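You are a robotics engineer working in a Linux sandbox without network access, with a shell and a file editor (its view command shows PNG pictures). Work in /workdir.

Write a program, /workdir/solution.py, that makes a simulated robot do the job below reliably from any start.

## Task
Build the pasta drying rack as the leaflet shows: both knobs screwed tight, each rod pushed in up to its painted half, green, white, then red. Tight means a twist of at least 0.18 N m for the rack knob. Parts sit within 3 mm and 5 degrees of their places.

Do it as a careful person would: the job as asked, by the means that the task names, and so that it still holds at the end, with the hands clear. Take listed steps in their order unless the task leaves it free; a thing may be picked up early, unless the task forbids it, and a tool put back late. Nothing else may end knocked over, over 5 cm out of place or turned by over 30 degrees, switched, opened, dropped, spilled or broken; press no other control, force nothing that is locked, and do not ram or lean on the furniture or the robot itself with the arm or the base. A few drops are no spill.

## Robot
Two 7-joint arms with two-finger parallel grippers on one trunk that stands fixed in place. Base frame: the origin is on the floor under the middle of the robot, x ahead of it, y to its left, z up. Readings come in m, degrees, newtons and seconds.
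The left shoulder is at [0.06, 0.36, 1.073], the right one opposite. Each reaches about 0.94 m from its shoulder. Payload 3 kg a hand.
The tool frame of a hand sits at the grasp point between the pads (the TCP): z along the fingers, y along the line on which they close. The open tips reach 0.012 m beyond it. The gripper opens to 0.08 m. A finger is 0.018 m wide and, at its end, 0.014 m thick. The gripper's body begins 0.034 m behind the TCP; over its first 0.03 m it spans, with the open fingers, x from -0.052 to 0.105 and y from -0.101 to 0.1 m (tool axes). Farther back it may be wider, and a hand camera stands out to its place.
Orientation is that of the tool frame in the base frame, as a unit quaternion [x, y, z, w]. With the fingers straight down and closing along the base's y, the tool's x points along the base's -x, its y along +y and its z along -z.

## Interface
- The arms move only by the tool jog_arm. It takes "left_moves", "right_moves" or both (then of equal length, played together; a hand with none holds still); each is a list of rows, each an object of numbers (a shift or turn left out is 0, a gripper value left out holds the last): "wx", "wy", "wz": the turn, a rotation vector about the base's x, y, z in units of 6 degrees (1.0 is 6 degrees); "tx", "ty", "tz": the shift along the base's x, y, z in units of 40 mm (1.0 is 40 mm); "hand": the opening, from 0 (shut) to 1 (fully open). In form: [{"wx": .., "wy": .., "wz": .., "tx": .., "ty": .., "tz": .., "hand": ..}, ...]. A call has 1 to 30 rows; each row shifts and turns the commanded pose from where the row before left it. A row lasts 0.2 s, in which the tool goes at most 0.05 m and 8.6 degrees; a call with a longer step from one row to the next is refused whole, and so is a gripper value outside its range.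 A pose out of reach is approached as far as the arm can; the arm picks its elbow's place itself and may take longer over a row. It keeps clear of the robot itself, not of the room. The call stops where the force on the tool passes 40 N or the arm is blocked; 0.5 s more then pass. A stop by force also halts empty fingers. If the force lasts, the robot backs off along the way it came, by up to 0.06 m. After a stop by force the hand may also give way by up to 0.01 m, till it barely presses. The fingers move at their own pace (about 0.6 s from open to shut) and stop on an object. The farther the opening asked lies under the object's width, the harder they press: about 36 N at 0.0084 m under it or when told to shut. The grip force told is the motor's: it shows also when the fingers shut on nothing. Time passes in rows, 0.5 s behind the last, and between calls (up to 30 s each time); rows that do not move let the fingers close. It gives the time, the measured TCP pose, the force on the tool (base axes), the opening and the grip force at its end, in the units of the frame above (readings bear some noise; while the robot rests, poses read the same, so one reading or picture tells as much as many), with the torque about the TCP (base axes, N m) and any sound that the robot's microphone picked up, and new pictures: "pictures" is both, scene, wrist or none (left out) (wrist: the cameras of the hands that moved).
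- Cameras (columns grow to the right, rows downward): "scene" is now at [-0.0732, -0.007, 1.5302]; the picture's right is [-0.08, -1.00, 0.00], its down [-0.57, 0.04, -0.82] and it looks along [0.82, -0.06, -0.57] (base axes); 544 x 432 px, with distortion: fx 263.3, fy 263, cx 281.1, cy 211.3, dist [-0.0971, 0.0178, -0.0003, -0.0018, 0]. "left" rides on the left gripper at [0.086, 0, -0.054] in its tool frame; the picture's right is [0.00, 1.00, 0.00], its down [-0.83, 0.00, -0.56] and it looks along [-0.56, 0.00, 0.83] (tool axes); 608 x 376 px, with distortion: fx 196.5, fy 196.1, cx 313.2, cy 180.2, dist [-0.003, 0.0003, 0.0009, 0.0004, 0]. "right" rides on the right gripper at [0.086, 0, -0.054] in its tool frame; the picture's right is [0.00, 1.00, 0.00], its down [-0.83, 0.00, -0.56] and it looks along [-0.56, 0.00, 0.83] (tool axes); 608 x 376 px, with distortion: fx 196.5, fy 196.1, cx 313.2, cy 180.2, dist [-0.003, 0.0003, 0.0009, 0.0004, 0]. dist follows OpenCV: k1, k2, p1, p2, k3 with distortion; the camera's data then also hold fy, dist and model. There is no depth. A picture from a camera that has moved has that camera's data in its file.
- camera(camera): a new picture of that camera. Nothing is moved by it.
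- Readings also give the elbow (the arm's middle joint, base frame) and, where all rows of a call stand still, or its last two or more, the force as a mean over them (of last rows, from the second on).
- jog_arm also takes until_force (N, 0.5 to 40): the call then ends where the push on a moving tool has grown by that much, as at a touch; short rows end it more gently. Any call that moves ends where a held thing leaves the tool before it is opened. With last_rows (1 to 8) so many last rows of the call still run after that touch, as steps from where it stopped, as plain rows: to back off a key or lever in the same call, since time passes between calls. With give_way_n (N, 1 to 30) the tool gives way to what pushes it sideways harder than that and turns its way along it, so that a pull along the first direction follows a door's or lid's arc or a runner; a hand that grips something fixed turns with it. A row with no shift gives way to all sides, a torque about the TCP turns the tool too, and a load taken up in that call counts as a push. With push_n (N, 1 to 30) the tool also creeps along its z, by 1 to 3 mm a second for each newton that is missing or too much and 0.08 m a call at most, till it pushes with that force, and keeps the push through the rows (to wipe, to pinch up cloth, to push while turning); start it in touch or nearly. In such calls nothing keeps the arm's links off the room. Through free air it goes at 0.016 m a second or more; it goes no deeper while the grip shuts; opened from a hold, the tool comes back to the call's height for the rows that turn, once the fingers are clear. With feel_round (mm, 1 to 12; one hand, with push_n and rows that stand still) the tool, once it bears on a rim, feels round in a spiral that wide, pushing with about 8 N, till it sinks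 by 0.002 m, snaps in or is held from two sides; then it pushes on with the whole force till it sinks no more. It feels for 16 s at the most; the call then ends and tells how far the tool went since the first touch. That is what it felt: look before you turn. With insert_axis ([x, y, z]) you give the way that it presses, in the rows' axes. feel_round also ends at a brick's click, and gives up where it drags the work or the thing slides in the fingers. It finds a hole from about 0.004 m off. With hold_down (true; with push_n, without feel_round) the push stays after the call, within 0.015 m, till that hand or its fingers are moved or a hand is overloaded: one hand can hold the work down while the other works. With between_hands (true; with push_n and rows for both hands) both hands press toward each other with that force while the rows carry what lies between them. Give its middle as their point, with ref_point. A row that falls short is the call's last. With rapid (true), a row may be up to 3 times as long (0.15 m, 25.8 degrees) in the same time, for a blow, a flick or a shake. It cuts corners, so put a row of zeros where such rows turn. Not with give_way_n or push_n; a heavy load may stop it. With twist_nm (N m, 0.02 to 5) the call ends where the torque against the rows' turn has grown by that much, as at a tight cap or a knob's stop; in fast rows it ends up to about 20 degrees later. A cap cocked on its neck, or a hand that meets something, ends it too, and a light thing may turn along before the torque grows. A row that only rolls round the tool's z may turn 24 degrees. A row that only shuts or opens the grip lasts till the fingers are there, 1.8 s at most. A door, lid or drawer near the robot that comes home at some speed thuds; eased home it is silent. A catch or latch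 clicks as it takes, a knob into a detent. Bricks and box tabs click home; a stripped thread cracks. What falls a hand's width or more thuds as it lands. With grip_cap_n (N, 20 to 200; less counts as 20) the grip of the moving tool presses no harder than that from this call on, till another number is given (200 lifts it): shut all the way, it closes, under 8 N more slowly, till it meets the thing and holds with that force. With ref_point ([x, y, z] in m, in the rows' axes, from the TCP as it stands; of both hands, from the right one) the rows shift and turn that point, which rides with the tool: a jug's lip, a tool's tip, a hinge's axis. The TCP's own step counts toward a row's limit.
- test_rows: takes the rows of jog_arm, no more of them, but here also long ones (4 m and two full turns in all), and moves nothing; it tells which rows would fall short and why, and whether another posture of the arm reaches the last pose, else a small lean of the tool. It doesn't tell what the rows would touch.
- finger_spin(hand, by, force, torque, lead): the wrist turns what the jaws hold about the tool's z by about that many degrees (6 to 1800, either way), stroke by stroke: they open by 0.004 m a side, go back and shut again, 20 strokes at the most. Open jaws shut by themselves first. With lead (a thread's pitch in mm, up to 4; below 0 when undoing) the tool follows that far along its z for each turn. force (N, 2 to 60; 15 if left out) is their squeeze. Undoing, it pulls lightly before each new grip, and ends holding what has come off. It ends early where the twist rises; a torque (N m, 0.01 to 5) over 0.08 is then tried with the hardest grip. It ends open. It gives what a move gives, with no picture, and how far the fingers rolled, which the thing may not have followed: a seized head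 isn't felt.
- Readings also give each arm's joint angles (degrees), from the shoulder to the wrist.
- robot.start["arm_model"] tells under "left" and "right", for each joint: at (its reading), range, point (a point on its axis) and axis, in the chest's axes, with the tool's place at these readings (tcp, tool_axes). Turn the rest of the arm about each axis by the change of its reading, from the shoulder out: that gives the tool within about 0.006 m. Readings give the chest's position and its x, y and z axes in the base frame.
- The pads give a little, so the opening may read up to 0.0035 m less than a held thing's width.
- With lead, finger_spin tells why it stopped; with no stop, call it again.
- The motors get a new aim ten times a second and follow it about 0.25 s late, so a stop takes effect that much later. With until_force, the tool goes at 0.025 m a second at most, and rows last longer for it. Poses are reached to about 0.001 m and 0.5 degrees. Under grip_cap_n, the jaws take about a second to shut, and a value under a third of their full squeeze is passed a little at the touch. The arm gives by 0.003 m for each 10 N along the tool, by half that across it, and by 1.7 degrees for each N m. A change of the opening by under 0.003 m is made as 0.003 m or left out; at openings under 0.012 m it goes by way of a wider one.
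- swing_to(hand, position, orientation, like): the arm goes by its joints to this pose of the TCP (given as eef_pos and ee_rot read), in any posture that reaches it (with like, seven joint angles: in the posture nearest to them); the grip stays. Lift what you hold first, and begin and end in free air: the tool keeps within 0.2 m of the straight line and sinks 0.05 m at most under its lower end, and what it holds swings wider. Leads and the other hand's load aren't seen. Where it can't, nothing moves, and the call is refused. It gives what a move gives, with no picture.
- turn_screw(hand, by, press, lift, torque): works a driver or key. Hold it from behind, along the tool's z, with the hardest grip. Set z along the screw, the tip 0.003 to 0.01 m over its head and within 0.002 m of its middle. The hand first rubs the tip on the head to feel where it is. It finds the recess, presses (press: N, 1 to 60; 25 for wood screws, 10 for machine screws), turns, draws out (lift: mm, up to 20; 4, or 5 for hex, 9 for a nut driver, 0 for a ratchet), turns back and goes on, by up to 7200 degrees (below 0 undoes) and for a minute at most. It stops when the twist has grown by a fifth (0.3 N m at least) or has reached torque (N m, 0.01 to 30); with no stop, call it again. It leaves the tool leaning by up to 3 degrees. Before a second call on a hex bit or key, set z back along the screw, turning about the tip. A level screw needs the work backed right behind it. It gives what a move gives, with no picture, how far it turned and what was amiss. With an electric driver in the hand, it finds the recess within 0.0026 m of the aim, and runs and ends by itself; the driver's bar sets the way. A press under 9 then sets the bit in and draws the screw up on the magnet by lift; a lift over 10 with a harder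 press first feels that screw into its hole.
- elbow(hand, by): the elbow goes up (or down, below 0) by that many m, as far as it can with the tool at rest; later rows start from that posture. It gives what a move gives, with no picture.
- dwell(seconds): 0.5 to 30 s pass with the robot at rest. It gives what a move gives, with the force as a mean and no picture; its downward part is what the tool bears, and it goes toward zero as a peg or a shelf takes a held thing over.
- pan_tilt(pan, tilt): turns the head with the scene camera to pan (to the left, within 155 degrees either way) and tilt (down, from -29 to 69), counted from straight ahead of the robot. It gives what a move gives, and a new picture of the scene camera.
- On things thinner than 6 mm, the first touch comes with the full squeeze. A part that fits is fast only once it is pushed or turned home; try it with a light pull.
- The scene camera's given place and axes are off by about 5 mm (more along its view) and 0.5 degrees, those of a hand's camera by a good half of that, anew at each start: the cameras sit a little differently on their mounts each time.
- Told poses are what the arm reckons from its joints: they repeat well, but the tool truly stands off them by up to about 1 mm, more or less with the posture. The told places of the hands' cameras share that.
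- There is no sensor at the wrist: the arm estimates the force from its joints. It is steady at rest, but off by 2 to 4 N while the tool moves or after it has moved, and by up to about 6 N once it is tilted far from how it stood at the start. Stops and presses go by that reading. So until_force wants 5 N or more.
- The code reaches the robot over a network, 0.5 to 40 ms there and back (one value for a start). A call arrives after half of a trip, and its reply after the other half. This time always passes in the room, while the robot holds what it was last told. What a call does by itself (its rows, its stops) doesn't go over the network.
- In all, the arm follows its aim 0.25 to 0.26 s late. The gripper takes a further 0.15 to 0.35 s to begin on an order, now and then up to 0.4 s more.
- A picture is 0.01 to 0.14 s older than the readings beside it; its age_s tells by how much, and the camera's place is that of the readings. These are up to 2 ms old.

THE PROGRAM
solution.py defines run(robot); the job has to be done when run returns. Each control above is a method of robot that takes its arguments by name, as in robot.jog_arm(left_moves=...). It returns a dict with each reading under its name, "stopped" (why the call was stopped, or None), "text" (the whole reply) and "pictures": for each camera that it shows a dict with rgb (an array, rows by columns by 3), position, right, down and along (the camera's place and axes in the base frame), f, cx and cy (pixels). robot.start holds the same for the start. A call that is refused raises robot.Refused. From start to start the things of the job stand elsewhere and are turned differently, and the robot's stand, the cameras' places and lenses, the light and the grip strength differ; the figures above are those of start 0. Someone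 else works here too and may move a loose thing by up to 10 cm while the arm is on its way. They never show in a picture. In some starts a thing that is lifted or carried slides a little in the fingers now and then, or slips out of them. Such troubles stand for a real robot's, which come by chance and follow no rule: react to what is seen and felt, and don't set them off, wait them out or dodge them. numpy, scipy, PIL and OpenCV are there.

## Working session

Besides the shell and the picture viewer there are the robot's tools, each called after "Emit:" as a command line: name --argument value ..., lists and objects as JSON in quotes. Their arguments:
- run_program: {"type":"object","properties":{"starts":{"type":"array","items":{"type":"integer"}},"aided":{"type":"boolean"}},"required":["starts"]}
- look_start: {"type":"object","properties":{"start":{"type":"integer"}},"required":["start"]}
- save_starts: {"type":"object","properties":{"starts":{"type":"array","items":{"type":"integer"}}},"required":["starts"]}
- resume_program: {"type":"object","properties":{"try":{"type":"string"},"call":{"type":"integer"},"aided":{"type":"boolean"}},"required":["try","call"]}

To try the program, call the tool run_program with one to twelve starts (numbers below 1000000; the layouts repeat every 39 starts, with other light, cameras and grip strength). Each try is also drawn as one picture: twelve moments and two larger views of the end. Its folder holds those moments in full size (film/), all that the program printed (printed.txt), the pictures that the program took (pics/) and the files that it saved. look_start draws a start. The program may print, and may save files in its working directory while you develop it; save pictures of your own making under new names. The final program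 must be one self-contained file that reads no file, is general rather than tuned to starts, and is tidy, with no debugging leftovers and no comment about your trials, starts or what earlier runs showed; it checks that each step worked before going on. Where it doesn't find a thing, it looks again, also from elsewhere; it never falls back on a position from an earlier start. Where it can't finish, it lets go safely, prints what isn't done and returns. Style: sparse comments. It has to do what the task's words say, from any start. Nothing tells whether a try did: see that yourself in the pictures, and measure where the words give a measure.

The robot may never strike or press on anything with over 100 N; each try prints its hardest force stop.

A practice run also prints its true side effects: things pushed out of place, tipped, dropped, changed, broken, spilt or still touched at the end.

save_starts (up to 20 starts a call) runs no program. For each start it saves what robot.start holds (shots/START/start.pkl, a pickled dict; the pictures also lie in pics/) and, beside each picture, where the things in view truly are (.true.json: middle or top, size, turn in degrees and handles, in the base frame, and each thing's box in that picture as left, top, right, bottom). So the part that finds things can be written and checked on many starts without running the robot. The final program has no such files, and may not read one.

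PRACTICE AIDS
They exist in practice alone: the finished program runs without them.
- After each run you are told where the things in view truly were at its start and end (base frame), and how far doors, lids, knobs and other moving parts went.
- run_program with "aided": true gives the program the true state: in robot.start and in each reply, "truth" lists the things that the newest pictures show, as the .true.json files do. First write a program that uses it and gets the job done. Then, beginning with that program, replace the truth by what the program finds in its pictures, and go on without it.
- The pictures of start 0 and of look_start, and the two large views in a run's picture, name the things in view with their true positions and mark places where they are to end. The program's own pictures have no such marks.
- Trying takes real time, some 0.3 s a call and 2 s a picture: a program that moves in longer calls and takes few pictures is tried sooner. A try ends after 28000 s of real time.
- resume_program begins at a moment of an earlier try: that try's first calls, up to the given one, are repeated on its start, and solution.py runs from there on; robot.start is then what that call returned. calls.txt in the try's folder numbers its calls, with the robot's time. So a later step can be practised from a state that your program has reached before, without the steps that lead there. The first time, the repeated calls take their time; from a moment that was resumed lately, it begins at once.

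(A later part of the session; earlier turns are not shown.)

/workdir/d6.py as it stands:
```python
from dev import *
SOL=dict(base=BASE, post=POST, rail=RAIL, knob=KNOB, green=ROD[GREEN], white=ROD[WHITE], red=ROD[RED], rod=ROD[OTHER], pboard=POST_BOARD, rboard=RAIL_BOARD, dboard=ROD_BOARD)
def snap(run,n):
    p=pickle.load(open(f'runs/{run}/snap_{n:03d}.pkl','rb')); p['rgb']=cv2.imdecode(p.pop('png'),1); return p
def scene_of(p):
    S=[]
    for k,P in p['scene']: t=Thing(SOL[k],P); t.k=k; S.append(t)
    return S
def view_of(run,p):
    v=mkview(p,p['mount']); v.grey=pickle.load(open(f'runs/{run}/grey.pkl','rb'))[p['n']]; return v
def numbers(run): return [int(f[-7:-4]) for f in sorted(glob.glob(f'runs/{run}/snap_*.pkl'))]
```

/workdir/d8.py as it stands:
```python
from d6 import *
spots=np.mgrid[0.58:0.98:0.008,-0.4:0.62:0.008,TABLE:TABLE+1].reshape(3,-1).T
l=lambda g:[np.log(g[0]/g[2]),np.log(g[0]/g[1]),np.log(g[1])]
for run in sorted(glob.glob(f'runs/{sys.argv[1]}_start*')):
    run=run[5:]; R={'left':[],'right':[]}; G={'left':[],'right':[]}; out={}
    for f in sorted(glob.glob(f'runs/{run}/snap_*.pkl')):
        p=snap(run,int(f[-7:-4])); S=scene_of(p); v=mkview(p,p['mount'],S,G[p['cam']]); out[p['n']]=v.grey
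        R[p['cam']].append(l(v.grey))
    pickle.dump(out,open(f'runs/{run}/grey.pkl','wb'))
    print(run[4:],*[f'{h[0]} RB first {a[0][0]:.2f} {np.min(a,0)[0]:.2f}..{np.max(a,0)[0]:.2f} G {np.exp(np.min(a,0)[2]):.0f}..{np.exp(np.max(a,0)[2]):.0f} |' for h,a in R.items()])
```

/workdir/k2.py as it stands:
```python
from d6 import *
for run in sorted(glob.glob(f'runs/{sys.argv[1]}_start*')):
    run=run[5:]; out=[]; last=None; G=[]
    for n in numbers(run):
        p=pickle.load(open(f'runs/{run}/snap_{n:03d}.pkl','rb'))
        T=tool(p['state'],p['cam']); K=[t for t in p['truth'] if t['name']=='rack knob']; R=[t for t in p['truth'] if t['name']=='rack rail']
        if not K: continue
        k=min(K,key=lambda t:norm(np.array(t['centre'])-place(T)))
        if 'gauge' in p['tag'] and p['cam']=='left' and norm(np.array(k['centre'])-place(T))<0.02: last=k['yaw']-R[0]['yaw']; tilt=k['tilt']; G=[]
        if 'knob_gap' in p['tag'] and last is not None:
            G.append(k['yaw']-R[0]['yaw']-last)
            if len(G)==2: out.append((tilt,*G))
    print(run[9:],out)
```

Emit:
run_program --starts '[124,126,133,142,145,155,119,130,136,138,147,150]' --aided true

```text
start 124: the program ran to its end; ended at 1137 s after 689 calls; force stops 0; side effects: none; picture: runs/021_start124/film.png
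truly, at the start (base frame, m): rack post middle [0.789, 0.298, 0.89], turned -90.0 degrees; rack post middle [0.861, 0.298, 0.89], turned -90.0 degrees; rack rail middle [0.732, 0.033, 0.797], turned -90.0 degrees; green drying rod middle [0.808, -0.21, 0.79], turned -89.0 degrees; green drying rod middle [0.809, -0.352, 0.79], turned -89.0 degrees; white drying rod middle [0.807, -0.174, 0.79], turned -89.0 degrees; white drying rod middle [0.808, -0.282, 0.79], turned -89.0 degrees; white drying rod middle [0.81, -0.39, 0.79], turned -89.0 degrees; red drying rod middle [0.808, -0.246, 0.79], turned -89.0 degrees; red drying rod middle [0.809, -0.318, 0.79], turned -89.0 degrees; rack knob middle [0.71, 0.378, 0.807], turned -90.0 degrees; rack knob middle [0.71, 0.298, 0.807], turned -90.0 degrees; rail board middle [0.732, 0.033, 0.771], turned -90.0 degrees; pasta rack base middle [0.87, 0.033, 0.779], turned -90.0 degrees; post board middle [0.785, 0.353, 0.783], turned -90.0 degrees; rod board middle [0.808, -0.281, 0.774], turned -89.0 degrees
truly, at the end (base frame, m): rack post middle [0.834, -0.106, 0.881], turned -90.0 degrees; rack post middle [0.829, 0.175, 0.882], turned -90.0 degrees; rack rail middle [0.831, 0.034, 0.973], turned -89.0 degrees; green drying rod middle [0.829, 0.139, 0.973], turned -88.0 degrees; green drying rod middle [0.829, 0.104, 0.973], turned -89.0 degrees; white drying rod middle [0.83, 0.07, 0.973], turned -88.0 degrees; white drying rod middle [0.831, 0.035, 0.973], turned -88.0 degrees; white drying rod middle [0.831, -0.001, 0.973], turned -89.0 degrees; red drying rod middle [0.832, -0.035, 0.973], turned -88.0 degrees; red drying rod middle [0.833, -0.07, 0.973], turned -88.0 degrees; rack knob middle [0.834, -0.106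, 1.001], turned -48.0 degrees; rack knob middle [0.829, 0.175, 1.001], turned -68.0 degrees
Trouble: a part is not where it was
Trouble: a part is not where it was
Trouble: a part is not where it was
Trouble: a part is not where it was
Trouble: let go on purpose
Trouble: let go on purpose
The rack is built.

start 126: the program ran to its end; ended at 923 s after 545 calls; force stops 0; side effects: none; picture: runs/021_start126/film.png
truly, at the start (base frame, m): rack post middle [0.78, 0.344, 0.89], turned -89.0 degrees; rack post middle [0.852, 0.346, 0.89], turned -89.0 degrees; rack rail middle [0.732, 0.083, 0.797], turned -90.0 degrees; green drying rod middle [0.769, -0.158, 0.79], turned -88.0 degrees; green drying rod middle [0.773, -0.3, 0.79], turned -88.0 degrees; white drying rod middle [0.768, -0.122, 0.79], turned -88.0 degrees; white drying rod middle [0.771, -0.23, 0.79], turned -88.0 degrees; white drying rod middle [0.774, -0.338, 0.79], turned -88.0 degrees; red drying rod middle [0.77, -0.194, 0.79], turned -88.0 degrees; red drying rod middle [0.772, -0.266, 0.79], turned -88.0 degrees; rack knob middle [0.699, 0.422, 0.807], turned -89.0 degrees; rack knob middle [0.701, 0.342, 0.807], turned -89.0 degrees; rail board middle [0.732, 0.083, 0.771], turned -90.0 degrees; rod board middle [0.771, -0.229, 0.774], turned -88.0 degrees; pasta rack base middle [0.87, 0.083, 0.779], turned -90.0 degrees; post board middle [0.775, 0.399, 0.783], turned -89.0 degrees
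truly, at the end (base frame, m): rack post middle [0.842, -0.057, 0.882], turned -89.0 degrees; rack post middle [0.837, 0.223, 0.882], turned -90.0 degrees; rack rail middle [0.839, 0.083, 0.973], turned -89.0 degrees; green drying rod middle [0.837, 0.188, 0.973], turned -86.0 degrees; green drying rod middle [0.838, 0.153, 0.973], turned -88.0 degrees; white drying rod middle [0.838, 0.118, 0.973], turned -88.0 degrees; white drying rod middle [0.839, 0.083, 0.973], turned -88.0 degrees; white drying rod middle [0.839, 0.048, 0.973], turned -88.0 degrees; red drying rod middle [0.84, 0.013, 0.973], turned -88.0 degrees; red drying rod middle [0.841, -0.022, 0.973], turned -88.0 degrees; rack knob middle [0.842, -0.056, 1.001], turned -49.0 degrees; rack knob middle [0.837, 0.223, 1.001], turned -64.0 degrees
The rack is built.

start 133: the program ran to its end; ended at 974 s after 585 calls; force stops 0; side effects: none; picture: runs/021_start133/film.png
truly, at the start (base frame, m): rack post middle [0.789, 0.448, 0.89], turned -90.0 degrees; rack post middle [0.861, 0.448, 0.89], turned -90.0 degrees; rack rail middle [0.732, 0.183, 0.797], turned -90.0 degrees; green drying rod middle [0.767, -0.061, 0.79], turned -92.0 degrees; green drying rod middle [0.762, -0.202, 0.79], turned -92.0 degrees; white drying rod middle [0.768, -0.025, 0.79], turned -92.0 degrees; white drying rod middle [0.764, -0.133, 0.79], turned -92.0 degrees; white drying rod middle [0.761, -0.241, 0.79], turned -92.0 degrees; red drying rod middle [0.765, -0.097, 0.79], turned -92.0 degrees; red drying rod middle [0.763, -0.169, 0.79], turned -92.0 degrees; rack knob middle [0.71, 0.528, 0.807], turned -90.0 degrees; rack knob middle [0.71, 0.448, 0.807], turned -90.0 degrees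; rod board middle [0.764, -0.131, 0.774], turned -92.0 degrees; rail board middle [0.732, 0.183, 0.771], turned -90.0 degrees
truly, at the end (base frame, m): rack post middle [0.852, 0.043, 0.881], turned -91.0 degrees; rack post middle [0.851, 0.323, 0.881], turned -91.0 degrees; rack rail middle [0.851, 0.184, 0.973], turned -90.0 degrees; green drying rod middle [0.85, 0.288, 0.973], turned -89.0 degrees; green drying rod middle [0.85, 0.254, 0.973], turned -90.0 degrees; white drying rod middle [0.85, 0.219, 0.973], turned -90.0 degrees; white drying rod middle [0.851, 0.183, 0.973], turned -86.0 degrees; white drying rod middle [0.851, 0.148, 0.973], turned -86.0 degrees; red drying rod middle [0.851, 0.113, 0.973], turned -88.0 degrees; red drying rod middle [0.851, 0.078, 0.973], turned -89.0 degrees; rack knob middle [0.852, 0.043, 1.001], turned -58.0 degrees; rack knob middle [0.851, 0.323, 1.001], turned -61.0 degrees; post board middle [0.785, 0.503, 0.783], turned -90.0 degrees
short 2 0.03
short 5 0.005
The rack is built.

start 142: the program ran to its end; ended at 1118 s after 669 calls; force stops 0; side effects: none; picture: runs/021_start142/film.png
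truly, at the start (base frame, m): rack post middle [0.789, 0.398, 0.89], turned -90.0 degrees; rack post middle [0.861, 0.398, 0.89], turned -90.0 degrees; rack rail middle [0.732, 0.133, 0.797], turned -90.0 degrees; green drying rod middle [0.785, -0.116, 0.79], turned -90.0 degrees; green drying rod middle [0.785, -0.258, 0.79], turned -90.0 degrees; white drying rod middle [0.785, -0.08, 0.79], turned -90.0 degrees; white drying rod middle [0.785, -0.188, 0.79], turned -90.0 degrees; white drying rod middle [0.785, -0.296, 0.79], turned -90.0 degrees; red drying rod middle [0.785, -0.152, 0.79], turned -90.0 degrees; red drying rod middle [0.785, -0.224, 0.79], turned -90.0 degrees; rack knob middle [0.71, 0.478, 0.807], turned -90.0 degrees; rack knob middle [0.71, 0.398, 0.807], turned -90.0 degrees; rod board middle [0.785, -0.187, 0.774], turned -90.0 degrees; rail board middle [0.732, 0.133, 0.771], turned -90.0 degrees
truly, at the end (base frame, m): rack post middle [0.847, -0.007, 0.881], turned -91.0 degrees; rack post middle [0.845, 0.273, 0.881], turned -91.0 degrees; rack rail middle [0.846, 0.133, 0.973], turned -89.0 degrees; green drying rod middle [0.845, 0.238, 0.973], turned -89.0 degrees; green drying rod middle [0.845, 0.204, 0.973], turned -87.0 degrees; white drying rod middle [0.845, 0.168, 0.973], turned -87.0 degrees; white drying rod middle [0.846, 0.133, 0.973], turned -89.0 degrees; white drying rod middle [0.846, 0.098, 0.973], turned -89.0 degrees; red drying rod middle [0.846, 0.064, 0.973], turned 91.0 degrees; red drying rod middle [0.847, 0.029, 0.973], turned -89.0 degrees; rack knob middle [0.847, -0.007, 1.001], turned -57.0 degrees; rack knob middle [0.845, 0.273, 1.001], turned -62.0 degrees; post board middle [0.785, 0.453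, 0.783], turned -90.0 degrees
Trouble: let go on purpose
Trouble: let go on purpose
The rack is built.

start 145: the program ran to its end; ended at 949 s after 592 calls; force stops 0; side effects: none; picture: runs/021_start145/film.png
truly, at the start (base frame, m): rack post middle [0.789, 0.448, 0.89], turned -90.0 degrees; rack post middle [0.861, 0.448, 0.89], turned -90.0 degrees; rack rail middle [0.732, 0.183, 0.797], turned -90.0 degrees; green drying rod middle [0.794, -0.056, 0.79], turned -89.0 degrees; green drying rod middle [0.796, -0.198, 0.79], turned -90.0 degrees; white drying rod middle [0.794, -0.02, 0.79], turned -89.0 degrees; white drying rod middle [0.795, -0.128, 0.79], turned -89.0 degrees; white drying rod middle [0.796, -0.236, 0.79], turned -89.0 degrees; red drying rod middle [0.795, -0.092, 0.79], turned -89.0 degrees; red drying rod middle [0.795, -0.164, 0.79], turned -89.0 degrees; rack knob middle [0.71, 0.528, 0.807], turned -90.0 degrees; rack knob middle [0.71, 0.448, 0.807], turned -90.0 degrees; rod board middle [0.795, -0.127, 0.774], turned -89.0 degrees; rail board middle [0.732, 0.183, 0.771], turned -90.0 degrees
truly, at the end (base frame, m): rack post middle [0.853, 0.044, 0.881], turned -90.0 degrees; rack post middle [0.849, 0.324, 0.881], turned -90.0 degrees; rack rail middle [0.851, 0.183, 0.973], turned -89.0 degrees; green drying rod middle [0.849, 0.289, 0.973], turned -89.0 degrees; green drying rod middle [0.85, 0.254, 0.973], turned -88.0 degrees; white drying rod middle [0.85, 0.219, 0.973], turned -89.0 degrees; white drying rod middle [0.851, 0.183, 0.973], turned -86.0 degrees; white drying rod middle [0.851, 0.148, 0.973], turned -88.0 degrees; red drying rod middle [0.852, 0.113, 0.973],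 turned -89.0 degrees; red drying rod middle [0.849, 0.079, 0.973], turned -89.0 degrees; rack knob middle [0.853, 0.044, 1.001], turned -54.0 degrees; rack knob middle [0.849, 0.324, 1.001], turned -59.0 degrees; post board middle [0.785, 0.503, 0.783], turned -90.0 degrees
short 0 0.006
short 3 0.016
short 6 0.004
The rack is built.

start 155: the program ran to its end; ended at 347 s after 215 calls; force stops 0; side effects: none; picture: runs/021_start155/film.png
truly, at the start (base frame, m): rack post middle [0.789, 0.398, 0.89], turned -90.0 degrees; rack post middle [0.861, 0.398, 0.89], turned -90.0 degrees; rack rail middle [0.732, 0.133, 0.797], turned -90.0 degrees; green drying rod middle [0.785, -0.116, 0.79], turned -90.0 degrees; green drying rod middle [0.785, -0.258, 0.79], turned -90.0 degrees; white drying rod middle [0.785, -0.08, 0.79], turned -90.0 degrees; white drying rod middle [0.785, -0.188, 0.79], turned -90.0 degrees; white drying rod middle [0.785, -0.296, 0.79], turned -90.0 degrees; red drying rod middle [0.785, -0.152, 0.79], turned -90.0 degrees; red drying rod middle [0.785, -0.224, 0.79], turned -90.0 degrees; rack knob middle [0.71, 0.478, 0.807], turned -90.0 degrees; rack knob middle [0.71, 0.398, 0.807], turned -90.0 degrees; rail board middle [0.732, 0.133, 0.771], turned -90.0 degrees; rod board middle [0.785, -0.187, 0.774], turned -90.0 degrees
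truly, at the end (base frame, m): rack post middle [0.847, -0.007, 0.881], turned -89.0 degrees; rack post middle [0.844, 0.273, 0.882], turned -89.0 degrees; rack rail middle [0.846, 0.132, 0.973], turned -90.0 degrees; green drying rod middle [0.785, -0.116, 0.79], turned -90.0 degrees; green drying rod middle [0.785, -0.258, 0.79], turned -90.0 degrees; white drying rod middle [0.785, -0.08, 0.79], turned -90.0 degrees; white drying rod middle [0.785, -0.188, 0.79], turned -90.0 degrees; white drying rod middle [0.785, -0.296, 0.79], turned -90.0 degrees; red drying rod middle [0.785, -0.152, 0.79], turned -90.0 degrees; red drying rod middle [0.785, -0.224, 0.79], turned -90.0 degrees; rack knob middle [0.864, 0.093, 0.795], turned 172.0 degrees; rack knob middle [0.71, 0.398, 0.807], turned -90.0 degrees; post board middle [0.785, 0.453, 0.783], turned -90.0 degrees
Trouble: a part slipped out of the fingers
Trouble: a part lies where it cannot be taken
Trouble: a part lies where it cannot be taken
Trouble: a part lies where it cannot be taken
Trouble: a part lies where it cannot be taken
Not done: right knob, left knob, rod 1, rod 2, rod 3, rod 4, rod 5, rod 6, rod 7, last check of rod 1, last check of rod 2, last check of rod 3, last check of rod 4, last check of rod 5, last check of rod 6, last check of rod 7

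start 119: the program ran to its end; ended at 880 s after 526 calls; force stops 0; side effects: none; picture: runs/021_start119/film.png
truly, at the start (base frame, m): rack post middle [0.739, 0.498, 0.89], turned -90.0 degrees; rack post middle [0.811, 0.498, 0.89], turned -90.0 degrees; rack rail middle [0.682, 0.233, 0.797], turned -90.0 degrees; green drying rod middle [0.735, -0.016, 0.79], turned -90.0 degrees; green drying rod middle [0.735, -0.158, 0.79], turned -90.0 degrees; white drying rod middle [0.735, 0.02, 0.79], turned -90.0 degrees; white drying rod middle [0.735, -0.088, 0.79], turned -90.0 degrees; white drying rod middle [0.735, -0.196, 0.79], turned -90.0 degrees; red drying rod middle [0.735, -0.052, 0.79], turned -90.0 degrees; red drying rod middle [0.735, -0.124, 0.79], turned -90.0 degrees; rack knob middle [0.66, 0.578, 0.807], turned -90.0 degrees; rack knob middle [0.66, 0.498, 0.807], turned -90.0 degrees; rod board middle [0.735, -0.087, 0.774], turned -90.0 degrees; rail board middle [0.682, 0.233, 0.771], turned -90.0 degrees
truly, at the end (base frame, m): rack post middle [0.833, 0.086, 0.881], turned -95.0 degrees; rack post middle [0.853, 0.365, 0.881], turned -96.0 degrees; rack rail middle [0.843, 0.226, 0.973], turned -94.0 degrees; green drying rod middle [0.849, 0.331, 0.973], turned -93.0 degrees; green drying rod middle [0.848, 0.295, 0.973], turned -95.0 degrees; white drying rod middle [0.819, 0.263, 0.972], turned -94.0 degrees; white drying rod middle [0.843, 0.226, 0.973], turned -94.0 degrees; white drying rod middle [0.84, 0.191, 0.973], turned -92.0 degrees; red drying rod middle [0.838, 0.156, 0.973], turned -93.0 degrees; red drying rod middle [0.835, 0.121, 0.973], turned -92.0 degrees; rack knob middle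 [0.833, 0.086, 1.001], turned -83.0 degrees; rack knob middle [0.853, 0.365, 1.001], turned -77.0 degrees; post board middle [0.735, 0.553, 0.783], turned -90.0 degrees
short 2 0.03
short 5 0.005
The rack is built.

start 130: the program ran to its end; ended at 892 s after 538 calls; force stops 0; side effects: none; picture: runs/021_start130/film.png
truly, at the start (base frame, m): rack post middle [0.724, 0.445, 0.89], turned -88.0 degrees; rack post middle [0.796, 0.446, 0.89], turned -88.0 degrees; rack rail middle [0.682, 0.183, 0.797], turned -90.0 degrees; green drying rod middle [0.735, -0.066, 0.79], turned -90.0 degrees; green drying rod middle [0.735, -0.208, 0.79], turned -90.0 degrees; white drying rod middle [0.735, -0.03, 0.79], turned -90.0 degrees; white drying rod middle [0.735, -0.138, 0.79], turned -90.0 degrees; white drying rod middle [0.735, -0.246, 0.79], turned -90.0 degrees; red drying rod middle [0.735, -0.102, 0.79], turned -90.0 degrees; red drying rod middle [0.735, -0.174, 0.79], turned -90.0 degrees; rack knob middle [0.643, 0.522, 0.807], turned -88.0 degrees; rack knob middle [0.645, 0.442, 0.807], turned -88.0 degrees; rod board middle [0.735, -0.137, 0.774], turned -90.0 degrees; rail board middle [0.682, 0.183, 0.771], turned -90.0 degrees
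truly, at the end (base frame, m): rack post middle [0.839, 0.036, 0.881], turned -94.0 degrees; rack post middle [0.854, 0.316, 0.881], turned -94.0 degrees; rack rail middle [0.847, 0.177, 0.973], turned -93.0 degrees; green drying rod middle [0.852, 0.281, 0.973], turned -92.0 degrees; green drying rod middle [0.85, 0.246, 0.973], turned -90.0 degrees; white drying rod middle [0.822, 0.212, 0.972], turned -89.0 degrees; white drying rod middle [0.846, 0.176, 0.973], turned -91.0 degrees; white drying rod middle [0.845, 0.142, 0.973], turned -92.0 degrees; red drying rod middle [0.842, 0.106, 0.973], turned -93.0 degrees; red drying rod middle [0.841, 0.072, 0.973], turned -93.0 degrees; rack knob middle [0.839, 0.036, 1.001], turned -70.0 degrees; rack knob middle [0.854, 0.316, 1.001], turned -81.0 degrees; post board middle [0.718, 0.499, 0.783], turned -88.0 degrees
short 2 0.03
short 5 0.005
The rack is built.

start 136: the program ran to its end; ended at 307 s after 196 calls; force stops 0; side effects: none; picture: runs/021_start136/film.png
truly, at the start (base frame, m): rack post middle [0.739, 0.498, 0.89], turned -90.0 degrees; rack post middle [0.811, 0.498, 0.89], turned -90.0 degrees; rack rail middle [0.682, 0.233, 0.797], turned -90.0 degrees; green drying rod middle [0.735, -0.016, 0.79], turned -90.0 degrees; green drying rod middle [0.735, -0.158, 0.79], turned -90.0 degrees; white drying rod middle [0.735, 0.02, 0.79], turned -90.0 degrees; white drying rod middle [0.735, -0.088, 0.79], turned -90.0 degrees; white drying rod middle [0.735, -0.196, 0.79], turned -90.0 degrees; red drying rod middle [0.735, -0.052, 0.79], turned -90.0 degrees; red drying rod middle [0.735, -0.124, 0.79], turned -90.0 degrees; rack knob middle [0.66, 0.578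, 0.807], turned -90.0 degrees; rack knob middle [0.66, 0.498, 0.807], turned -90.0 degrees; rail board middle [0.682, 0.233, 0.771], turned -90.0 degrees; rod board middle [0.735, -0.087, 0.774], turned -90.0 degrees; post board middle [0.735, 0.553, 0.783], turned -90.0 degrees; pasta rack base middle [0.82, 0.233, 0.779], turned -90.0 degrees
truly, at the end (base frame, m): rack post middle [0.821, 0.093, 0.881], turned -90.0 degrees; rack post middle [0.82, 0.373, 0.881], turned -90.0 degrees; rack rail middle [0.668, 0.226, 0.79], turned -59.0 degrees; green drying rod middle [0.735, -0.016, 0.79], turned -90.0 degrees; green drying rod middle [0.735, -0.158, 0.79], turned -90.0 degrees; white drying rod middle [0.735, 0.02, 0.79], turned -90.0 degrees; white drying rod middle [0.735, -0.088, 0.79], turned -90.0 degrees; white drying rod middle [0.735, -0.196, 0.79], turned -90.0 degrees; red drying rod middle [0.735, -0.052, 0.79], turned -90.0 degrees; red drying rod middle [0.735, -0.124, 0.79], turned -90.0 degrees; rack knob middle [0.66, 0.578, 0.807], turned -90.0 degrees; rack knob middle [0.66, 0.498, 0.807], turned -90.0 degrees; post board middle [0.735, 0.553, 0.783], turned -90.0 degrees
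Trouble: a part slipped out of the fingers
Trouble: a part is lost
Trouble: a part is lost
Trouble: the grip missed
Trouble: a part lies where it cannot be taken
Not done: rail, right knob, left knob, rod 1, rod 2, rod 3, rod 4, rod 5, rod 6, rod 7, last check of rod 1, last check of rod 2, last check of rod 3, last check of rod 4, last check of rod 5, last check of rod 6, last check of rod 7

start 138: the program ran to its end; ended at 853 s after 517 calls; force stops 0; side effects: none; picture: runs/021_start138/film.png
truly, at the start (base frame, m): rack post middle [0.739, 0.348, 0.89], turned -90.0 degrees; rack post middle [0.811, 0.348, 0.89], turned -90.0 degrees; rack rail middle [0.682, 0.083, 0.797], turned -90.0 degrees; green drying rod middle [0.718, -0.156, 0.79], turned -91.0 degrees; green drying rod middle [0.714, -0.298, 0.79], turned -92.0 degrees; white drying rod middle [0.718, -0.12, 0.79], turned -91.0 degrees; white drying rod middle [0.716, -0.228, 0.79], turned -91.0 degrees; white drying rod middle [0.713, -0.336, 0.79], turned -91.0 degrees; red drying rod middle [0.717, -0.192, 0.79], turned -91.0 degrees; red drying rod middle [0.715, -0.264, 0.79], turned -91.0 degrees; rack knob middle [0.66, 0.428, 0.807], turned -90.0 degrees; rack knob middle [0.66, 0.348, 0.807], turned -90.0 degrees; rod board middle [0.716, -0.227, 0.774], turned -91.0 degrees; rail board middle [0.682, 0.083, 0.771], turned -90.0 degrees; post board middle [0.735, 0.403, 0.783], turned -90.0 degrees
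truly, at the end (base frame, m): rack post middle [0.819, -0.057, 0.881], turned -91.0 degrees; rack post middle [0.82, 0.223, 0.881], turned -91.0 degrees; rack rail middle [0.819, 0.083, 0.973], turned -90.0 degrees; green drying rod middle [0.819, 0.188, 0.973], turned -88.0 degrees; green drying rod middle [0.819, 0.153, 0.973], turned -91.0 degrees; white drying rod middle [0.819, 0.118, 0.973], turned -90.0 degrees; white drying rod middle [0.819, 0.083, 0.973], turned -90.0 degrees; white drying rod middle [0.819, 0.048, 0.973], turned -90.0 degrees; red drying rod middle [0.819, 0.013, 0.973], turned -90.0 degrees; red drying rod middle [0.819, -0.022, 0.973], turned -90.0 degrees; rack knob middle [0.819, -0.057, 1.001], turned -65.0 degrees; rack knob middle [0.82, 0.223, 1.001], turned -66.0 degrees; post board middle [0.735, 0.403, 0.783], turned -90.0 degrees
The rack is built.

start 147: the program ran to its end; ended at 877 s after 539 calls; force stops 0; side effects: none; picture: runs/021_start147/film.png
truly, at the start (base frame, m): rack post middle [0.739, 0.448, 0.89], turned -90.0 degrees; rack post middle [0.811, 0.448, 0.89], turned -90.0 degrees; rack rail middle [0.682, 0.183, 0.797], turned -90.0 degrees; green drying rod middle [0.719, -0.054, 0.79], turned -90.0 degrees; green drying rod middle [0.718, -0.196, 0.79], turned -90.0 degrees; white drying rod middle [0.719, -0.018, 0.79], turned -90.0 degrees; white drying rod middle [0.719, -0.126, 0.79], turned -90.0 degrees; white drying rod middle [0.718, -0.234, 0.79], turned -90.0 degrees; red drying rod middle [0.719, -0.09, 0.79], turned -90.0 degrees; red drying rod middle [0.719, -0.162, 0.79], turned -90.0 degrees; rack knob middle [0.66, 0.528, 0.807], turned -90.0 degrees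; rack knob middle [0.66, 0.448, 0.807], turned -90.0 degrees; rod board middle [0.719, -0.125, 0.774], turned -90.0 degrees; rail board middle [0.682, 0.183, 0.771], turned -90.0 degrees
truly, at the end (base frame, m): rack post middle [0.819, 0.044, 0.881], turned -91.0 degrees; rack post middle [0.82, 0.324, 0.881], turned -92.0 degrees; rack rail middle [0.819, 0.184, 0.973], turned -90.0 degrees; green drying rod middle [0.819, 0.289, 0.973], turned -90.0 degrees; green drying rod middle [0.819, 0.255, 0.973], turned -91.0 degrees; white drying rod middle [0.819, 0.219, 0.973], turned -87.0 degrees; white drying rod middle [0.818, 0.184, 0.973], turned -88.0 degrees; white drying rod middle [0.818, 0.149, 0.973], turned -89.0 degrees; red drying rod middle [0.818, 0.114, 0.973], turned -90.0 degrees; red drying rod middle [0.817, 0.079, 0.973], turned -90.0 degrees; rack knob middle [0.819, 0.044, 1.001], turned -68.0 degrees; rack knob middle [0.82, 0.324, 1.001], turned -82.0 degrees; post board middle [0.735, 0.503, 0.783], turned -90.0 degrees
The rack is built.

start 150: the program ran to its end; ended at 737 s after 383 calls; force stops 0; side effects: none; picture: runs/021_start150/film.png
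truly, at the start (base frame, m): rack post middle [0.739, 0.398, 0.89], turned -90.0 degrees; rack post middle [0.811, 0.398, 0.89], turned -90.0 degrees; rack rail middle [0.682, 0.133, 0.797], turned -90.0 degrees; green drying rod middle [0.735, -0.116, 0.79], turned -90.0 degrees; green drying rod middle [0.735, -0.258, 0.79], turned -90.0 degrees; white drying rod middle [0.735, -0.08, 0.79], turned -90.0 degrees; white drying rod middle [0.735, -0.188, 0.79], turned -90.0 degrees; white drying rod middle [0.735, -0.296, 0.79], turned -90.0 degrees; red drying rod middle [0.735, -0.152, 0.79], turned -90.0 degrees; red drying rod middle [0.735, -0.224, 0.79], turned -90.0 degrees; rack knob middle [0.66, 0.478, 0.807], turned -90.0 degrees; rack knob middle [0.66, 0.398, 0.807], turned -90.0 degrees; rod board middle [0.735, -0.187, 0.774], turned -90.0 degrees; rail board middle [0.682, 0.133, 0.771], turned -90.0 degrees; post board middle [0.735, 0.453, 0.783], turned -90.0 degrees
truly, at the end (base frame, m): rack post middle [0.819, -0.005, 0.881], turned -92.0 degrees; rack post middle [0.821, 0.275, 0.881], turned -92.0 degrees; rack rail middle [0.82, 0.135, 0.973], turned -90.0 degrees; green drying rod middle [0.82, 0.241, 0.973], turned -90.0 degrees; green drying rod middle [0.735, -0.277, 0.786], turned 92.0 degrees; white drying rod middle [0.735, -0.08, 0.79], turned -90.0 degrees; white drying rod middle [0.735, -0.188, 0.79], turned -90.0 degrees; white drying rod middle [0.735, -0.296, 0.79], turned -90.0 degrees; red drying rod middle [0.735, -0.152, 0.79], turned -90.0 degrees; red drying rod middle [0.735, -0.224, 0.79], turned -90.0 degrees; rack knob middle [0.819, -0.005, 1.001], turned -71.0 degrees; rack knob middle [0.821, 0.275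, 1.001], turned -82.0 degrees; post board middle [0.735, 0.453, 0.783], turned -90.0 degrees
Trouble: let go on purpose
Trouble: a part lies where it cannot be taken
Trouble: a part lies where it cannot be taken
Trouble: a part lies where it cannot be taken
Trouble: a part lies where it cannot be taken
Not done: rod 2, rod 3, rod 4, rod 5, rod 6, rod 7, last check of rod 1, last check of rod 2, last check of rod 3, last check of rod 4, last check of rod 5, last check of rod 6, last check of rod 7
```

```bash
cd /workdir
grep -B4 "not where" runs/021_start124/log.txt | sed -E 's/ q \[.*\] / /' | cut -c1-120 | head -12; export OMP_NUM_THREADS=1; python3 d8.py 021 >/dev/null; python3 k2.py 021; grep -n "face_rod" -A3 runs/021_start119/log.txt | grep -A2 look | grep -v "base d\|^--" | cut -c1-90 | sed -n 5,10p
```

```text
110 t160 l set_knob/start_knob [689.9 400.2 990.8] e [1.1 1.4 -1.2] [0.1 0.2 -0.2] F [1 -0 -1] Tz 0.06 o55.9 
111 t161 l pick/pick [711.2 380.2 862.6] e [2.4 1.4 0.6] [-0.1 0.2 -0.1] F [-2 2 -0] Tz 0.14 o55.9 
113 look left pick/pick
      fit 0.0s 0.44 knob d1.3 err[-0.0 0.4 0.5]
FAILED a part is not where it was
--
129 t183 l set_knob/start_knob [690.6 399.3 990.8] e [1.0 1.1 -0.1] [-0.0 -0.0 -0.3] F [0 0 1] Tz 0.03 o55.9 
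130 t184 l pick/pick [710.8 379.6 860.9] e [1.2 1.4 0.0] [-0.1 0.1 -0.0] F [-1 0 -1] Tz 0.07 o55.9 
132 look left pick/pick
      fit 0.0s 0.41 knob d6.1 err[3.6 -4.4 -0.6]
FAILED a part is not where it was
--
119 [(0, -40.0, -7.0), (0, -37.0, -4.0)]
124 [(0, -40.0, -7.0), (0, -40.0, -2.0)]
126 [(0, -39.0, -8.0), (0, -40.0, -4.0)]
130 [(0, -40.0, -10.0), (0, -38.0, -7.0)]
133 [(0, -39.0, -10.0), (0, -41.0, -6.0)]
136 []
138 [(0, -39.0, -11.0), (0, -40.0, -4.0)]
142 [(0, -41.0, -8.0), (0, -39.0, -4.0)]
145 [(0, -39.0, -8.0), (0, -40.0, -4.0)]
147 [(0, -39.0, -9.0), (0, -40.0, -10.0)]
150 [(0, -41.0, -8.0), (0, -40.0, -6.0)]
155 []
403:356 look left set_rod/face_rod
405-      fit 0.0s 0.47 white d1.4 err[25.5 0.0 0.9] -0.3 tilt92
453:389 look left set_rod/face_rod
455-      fit 0.0s 0.78 white d0.8 err[0.6 0.2 0.0] -0.1 tilt92
511:423 look right set_rod/face_rod
513-      fit 0.0s 0.79 white d2.2 err[0.4 -0.4 0.0] -2.6 tilt92
```

```bash
cd /workdir && cat mk.sh && wc -l src/*.py && cat src/a_head.py src/b_shapes.py
```

```text
#!/bin/bash
cd /workdir; cat src/[a-z]_*.py > solution.py
[ "$1" = final ] || cat devlog.py >> solution.py
python3 -m py_compile solution.py && wc -l solution.py
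   76 src/a_head.py
  151 src/b_shapes.py
  244 src/c_vision.py
  168 src/d_arm.py
  663 src/e_job.py
    4 src/x_run.py
 1306 total
"""Builds the pasta drying rack: posts, rail, knobs, then the rods by colour."""
import collections
import contextlib
import itertools

import cv2
import numpy as np
from scipy.spatial import ConvexHull
from scipy.spatial.transform import Rotation

X, Y, Z = np.eye(3)
TABLE = 0.76
WOOD, DARK, GREEN, WHITE, RED, BLACK, OTHER = range(7)


# ---------------------------------------------------------------- poses (4 x 4)

def move(*p):
    pose = np.eye(4)
    pose[:3, 3] = p[0] if len(p) == 1 else p
    return pose


def turn(axis, degrees=1.0):
    pose = np.eye(4)
    pose[:3, :3] = Rotation.from_rotvec(np.asarray(axis, float) * degrees, degrees=True).as_matrix()
    return pose


def inverse(pose):
    return np.linalg.inv(pose)


def apply(pose, points):
    return np.asarray(points, float) @ pose[:3, :3].T + pose[:3, 3]


def place(pose):
    return pose[:3, 3].copy()


def heading(pose):
    return np.degrees(np.arctan2(pose[1, 0], pose[0, 0]))


def rotation_between(a, b):
    return Rotation.from_matrix(b[:3, :3] @ a[:3, :3].T).as_rotvec(degrees=True)


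def between(a, b):
    """Poses close together along the straight way from one to another."""
    shift, rotation = place(b) - place(a), rotation_between(a, b)
    shares = np.linspace(0, 1, int(max(norm(shift) / 0.015, norm(rotation) / 5)) + 2)
    return [move(place(a) + share * shift) @ turn(rotation, share) @ move(-place(a)) @ a for share in shares]


def raised(pose, height):
    return move(0, 0, height) @ pose


def level(pose):
    return move(place(pose)) @ turn(Z, heading(pose))


def swung(pose, centre, degrees):
    """The pose turned about the vertical through a point."""
    return move(centre) @ turn(Z, degrees) @ move(-centre) @ pose


def norm(v):
    return np.linalg.norm(v, axis=-1)


def unit(v):
    return v / (norm(v)[..., None] + 1e-12)


# ---------------------------------------------------------------- shapes of the kit

class Solid:
    """A convex piece. Each edge is: its ends, its two faces' normals, the way outward."""

    def __init__(self, colour, points, holes=()):
        points = np.array(points, float)
        hull = ConvexHull(points)
        self.colour = colour
        self.planes = np.unique(hull.equations.round(6), axis=0)
        self.centre = (points.min(0) + points.max(0)) / 2
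        self.radius = norm(points - self.centre).max()
        edges = []
        for i, k in itertools.product(range(len(hull.simplices)), range(3)):
            j = hull.neighbors[i, k]
            a, b = hull.equations[[i, j], :3]
            if j > i and a @ b < 0.999:
                edges.append([*points[np.delete(hull.simplices[i], k)], a, b, a + b])
        self.first_hole = len(edges)
        for rim, normal in holes:
            for a, b in zip(rim, np.roll(rim, 1, 0)):
                edges.append([a, b, normal, normal, unit((a + b) / 2 - rim.mean(0))])
        self.edges = np.array(edges)


def ring(centre, axis, radius, corners=24):
    angle = (np.arange(corners) + 0.5) * 2 * np.pi / corners
    u, v = np.roll(axis, 1), np.roll(axis, 2)
    return np.array(centre) + radius / np.cos(np.pi / corners) ** (1 if corners == 4 else 0.5) * (
        np.outer(np.cos(angle), u) + np.outer(np.sin(angle), v))


def block(colour, half_x, half_y, low, high, at=(0, 0), holes=()):
    return Solid(colour, list(itertools.product(
        (at[0] - half_x, at[0] + half_x), (at[1] - half_y, at[1] + half_y), (low, high))), holes)


def turned(colour, axis, profile, holes=()):
    return Solid(colour, np.vstack([ring(axis * t, axis, r) for t, r in profile]), holes)


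SOCKET_Y, SOCKET_FLOOR, BASE_TOP, COLLAR_TOP = 0.14, 0.007, 0.0214, 0.0377
TENON, POST_TOP, STUD_TOP = 0.031, 0.191, 0.229
RAIL_HALF, HOLE_PITCH = np.array([0.013, 0.1587, 0.015]), 0.035
RAIL_HEIGHT, RAIL_TOP = (SOCKET_FLOOR + POST_TOP + k * RAIL_HALF[2] for k in (1, 2))
ROD_HALF, PAINT_END = 0.118, -0.013
BOARD_TOP, HOLDER_TOP, PEDESTAL_TOP, RAIL_REST, ROD_REST = 0.0132, 0.047, 0.034, 0.037, 0.0295
HOLDERS = [(0.004, -0.055), (0.076, -0.055)]
PEDESTALS = [(-0.075, 0.025), (-0.075, -0.055)]
CRADLES = [0.036 * k for k in range(3, -4, -1)]

BASE = [block(WOOD, 0.0692, 0.1694, 0.0007, BASE_TOP)] + [
    block(WOOD, 0.0195, 0.0195, BASE_TOP, COLLAR_TOP, (0, y), [(ring((0, y, COLLAR_TOP), Z, 0.008, 4), Z)])
    for y in (-SOCKET_Y, SOCKET_Y)]
POST = [block(WOOD, 0.0115, 0.0115, TENON, POST_TOP), block(WOOD, 0.0075, 0.0075, 0, TENON),
        turned(OTHER, Z, [(POST_TOP, 0.004), (STUD_TOP, 0.004)])]
RAIL = [block(WOOD, RAIL_HALF[0], RAIL_HALF[1], -RAIL_HALF[2], RAIL_HALF[2], holes=(
    [(ring((s * 0.0118, k * HOLE_PITCH, 0), X, 0.006, 16), s * X) for k in range(-3, 4) for s in (-1, 1)]
    + [(ring((0, y, s * 0.013), Z, 0.0042, 12), s * Z) for y in (-SOCKET_Y, SOCKET_Y) for s in (-1, 1)]))]
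KNOB = [turned(WOOD, Z, [(0.0006, 0.0159), (0.0204, 0.0159), (0.024, 0.01395), (0.0262, 0.01115)],
               [(ring((0, 0, 0.0006), Z, 0.0042, 12), -Z)])]
ROD = {colour: [turned(colour, X, [(-ROD_HALF, 0.0052), (-0.115, 0.0075), (PAINT_END, 0.0075)]),
                turned(WOOD, X, [(PAINT_END, 0.006), (0.114, 0.006), (ROD_HALF, 0.004)])]
       for colour in (GREEN, WHITE, RED, OTHER)}
POST_BOARD = ([block(DARK, 0.1095, 0.0995, 0.0005, BOARD_TOP)]
              + [block(DARK, 0.0145, 0.0145, BOARD_TOP, HOLDER_TOP, at) for at in HOLDERS]
              + [block(DARK, 0.022, 0.022, BOARD_TOP, PEDESTAL_TOP, at) for at in PEDESTALS])
RAIL_BOARD = [block(DARK, 0.0345, 0.1695, 0.0005, BOARD_TOP)]
ROD_BOARD = [block(DARK, 0.1445, 0.1205, 0.0005, BOARD_TOP)]


def gripper(opening):
    solids = [block(OTHER, 0.034, 0.102, -0.16, -0.033), block(OTHER, 0.035, 0.03, -0.085, -0.034, (0.07, 0))]
    for side in (-1, 1):
        solids.append(block(BLACK, 0.0086, 0.0048, -0.0068, 0.0094, (0.0003, side * (opening / 2 + 0.0047))))
        for outline in ([(0.0096, 0.009), (0.0155, 0.009), (0.0096, -0.007), (0.018, -0.007)],
                        [(0.0096, -0.007), (0.019, -0.007), (0.032, -0.024), (0.033, -0.036), (0.008, -0.036)]):
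            solids.append(Solid(OTHER, [(x, side * (opening / 2 + y), z) for y, z in outline for x in (-0.009, 0.009)]))
    return solids


def turns(axis, step):
    return [turn(axis, angle) for angle in range(0, 360, step)]


# For a stray part: its width in the grip, where to take it, how it may lie, and the turns that leave it alike.
Kind = collections.namedtuple('Kind', 'width grips lies twins')
POST_KIND = Kind(0.0073, [move(0, 0, POST_TOP + 0.02)], [move(0, 0, 0), move(-0.1, 0, 0.0115) @ turn(Y, 90)],
                 turns(Z, 90))
RAIL_KIND = Kind(0.026, [move(0, y, 0.008) @ turn(Z, 90) for y in (0.0175, -0.0525)], [move(0, 0, 0.015)],
                 turns(Z, 180))
KNOB_KIND = Kind(0.031, [move(0, 0, 0.014)],
                 [move(0, 0, 0), move(-0.013, 0, 0.016) @ turn(Y, 90), move(0, 0, 0.0265) @ turn(Y, 180)], turns(Z, 15))
ROD_KIND = Kind(0.014, [move(x * X) for x in np.linspace(-0.105, 0.105, 8)], [move(0, 0, 0.007)], turns(X, 15))


class Thing:
    def __init__(self, solids, pose):
        self.solids, self.pose = solids, pose

    def outline(self, pose=None):
        edges = np.vstack([solid.edges for solid in self.solids])
        return apply(self.pose if pose is None else pose, np.linspace(edges[:, 0], edges[:, 1], 9).reshape(-1, 3))

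    def distance(self, pose):
        """How far its farthest corner is from where it would be in another pose."""
        return norm(self.outline(pose) - self.outline()).max()

    def contains(self, points):
        local = apply(inverse(self.pose), points)
        return any((local[norm(local - s.centre) < s.radius] @ s.planes[:, :3].T < -s.planes[:, 3]).all(1).any()
                   for s in self.solids)

    def meets(self, other):
        return self.contains(other.outline()) or other.contains(self.outline())


class Part(Thing):
    """A piece of the kit. It has a slot on the board that leads its tray, and a seat on the base."""

    def __init__(self, solids, kind, tray, slot, base, seat=None):
        self.kind, self.tray, self.slot, self.base, self.seat = kind, tray, slot, base, seat
        super().__init__(solids, self.home)
        tray.append(self)

    @property
    def home(self):
        return self.tray[0].pose @ self.slot

    @property
    def goal(self):
        return self.base.pose @ self.seat


def first_hit(things, eye, rays):
    """For each ray from the eye: the index of the thing it meets first, and that spot's colour."""
    depth = np.full(len(rays), np.inf)
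    owner, colour = np.full(len(rays), -1), np.full(len(rays), OTHER)
    rays = unit(rays)
    for index, thing in enumerate(things):
        start, ways = apply(inverse(thing.pose), eye), rays @ thing.pose[:3, :3]
        for solid in thing.solids:
            near = np.flatnonzero(norm(np.cross(ways, solid.centre - start)) < solid.radius)
            slope = ways[near] @ solid.planes[:, :3].T
            at = -(solid.planes[:, :3] @ start + solid.planes[:, 3]) / (slope + 1e-12)
            enter = np.where(slope < 0, at, 0).max(1, initial=0)
            hit = (enter > 0) & (enter < np.where(slope >= 0, at, 9).min(1, initial=9)) & (enter < depth[near])
            depth[near[hit]], owner[near[hit]], colour[near[hit]] = enter[hit], index, solid.colour
    return owner, colour
```

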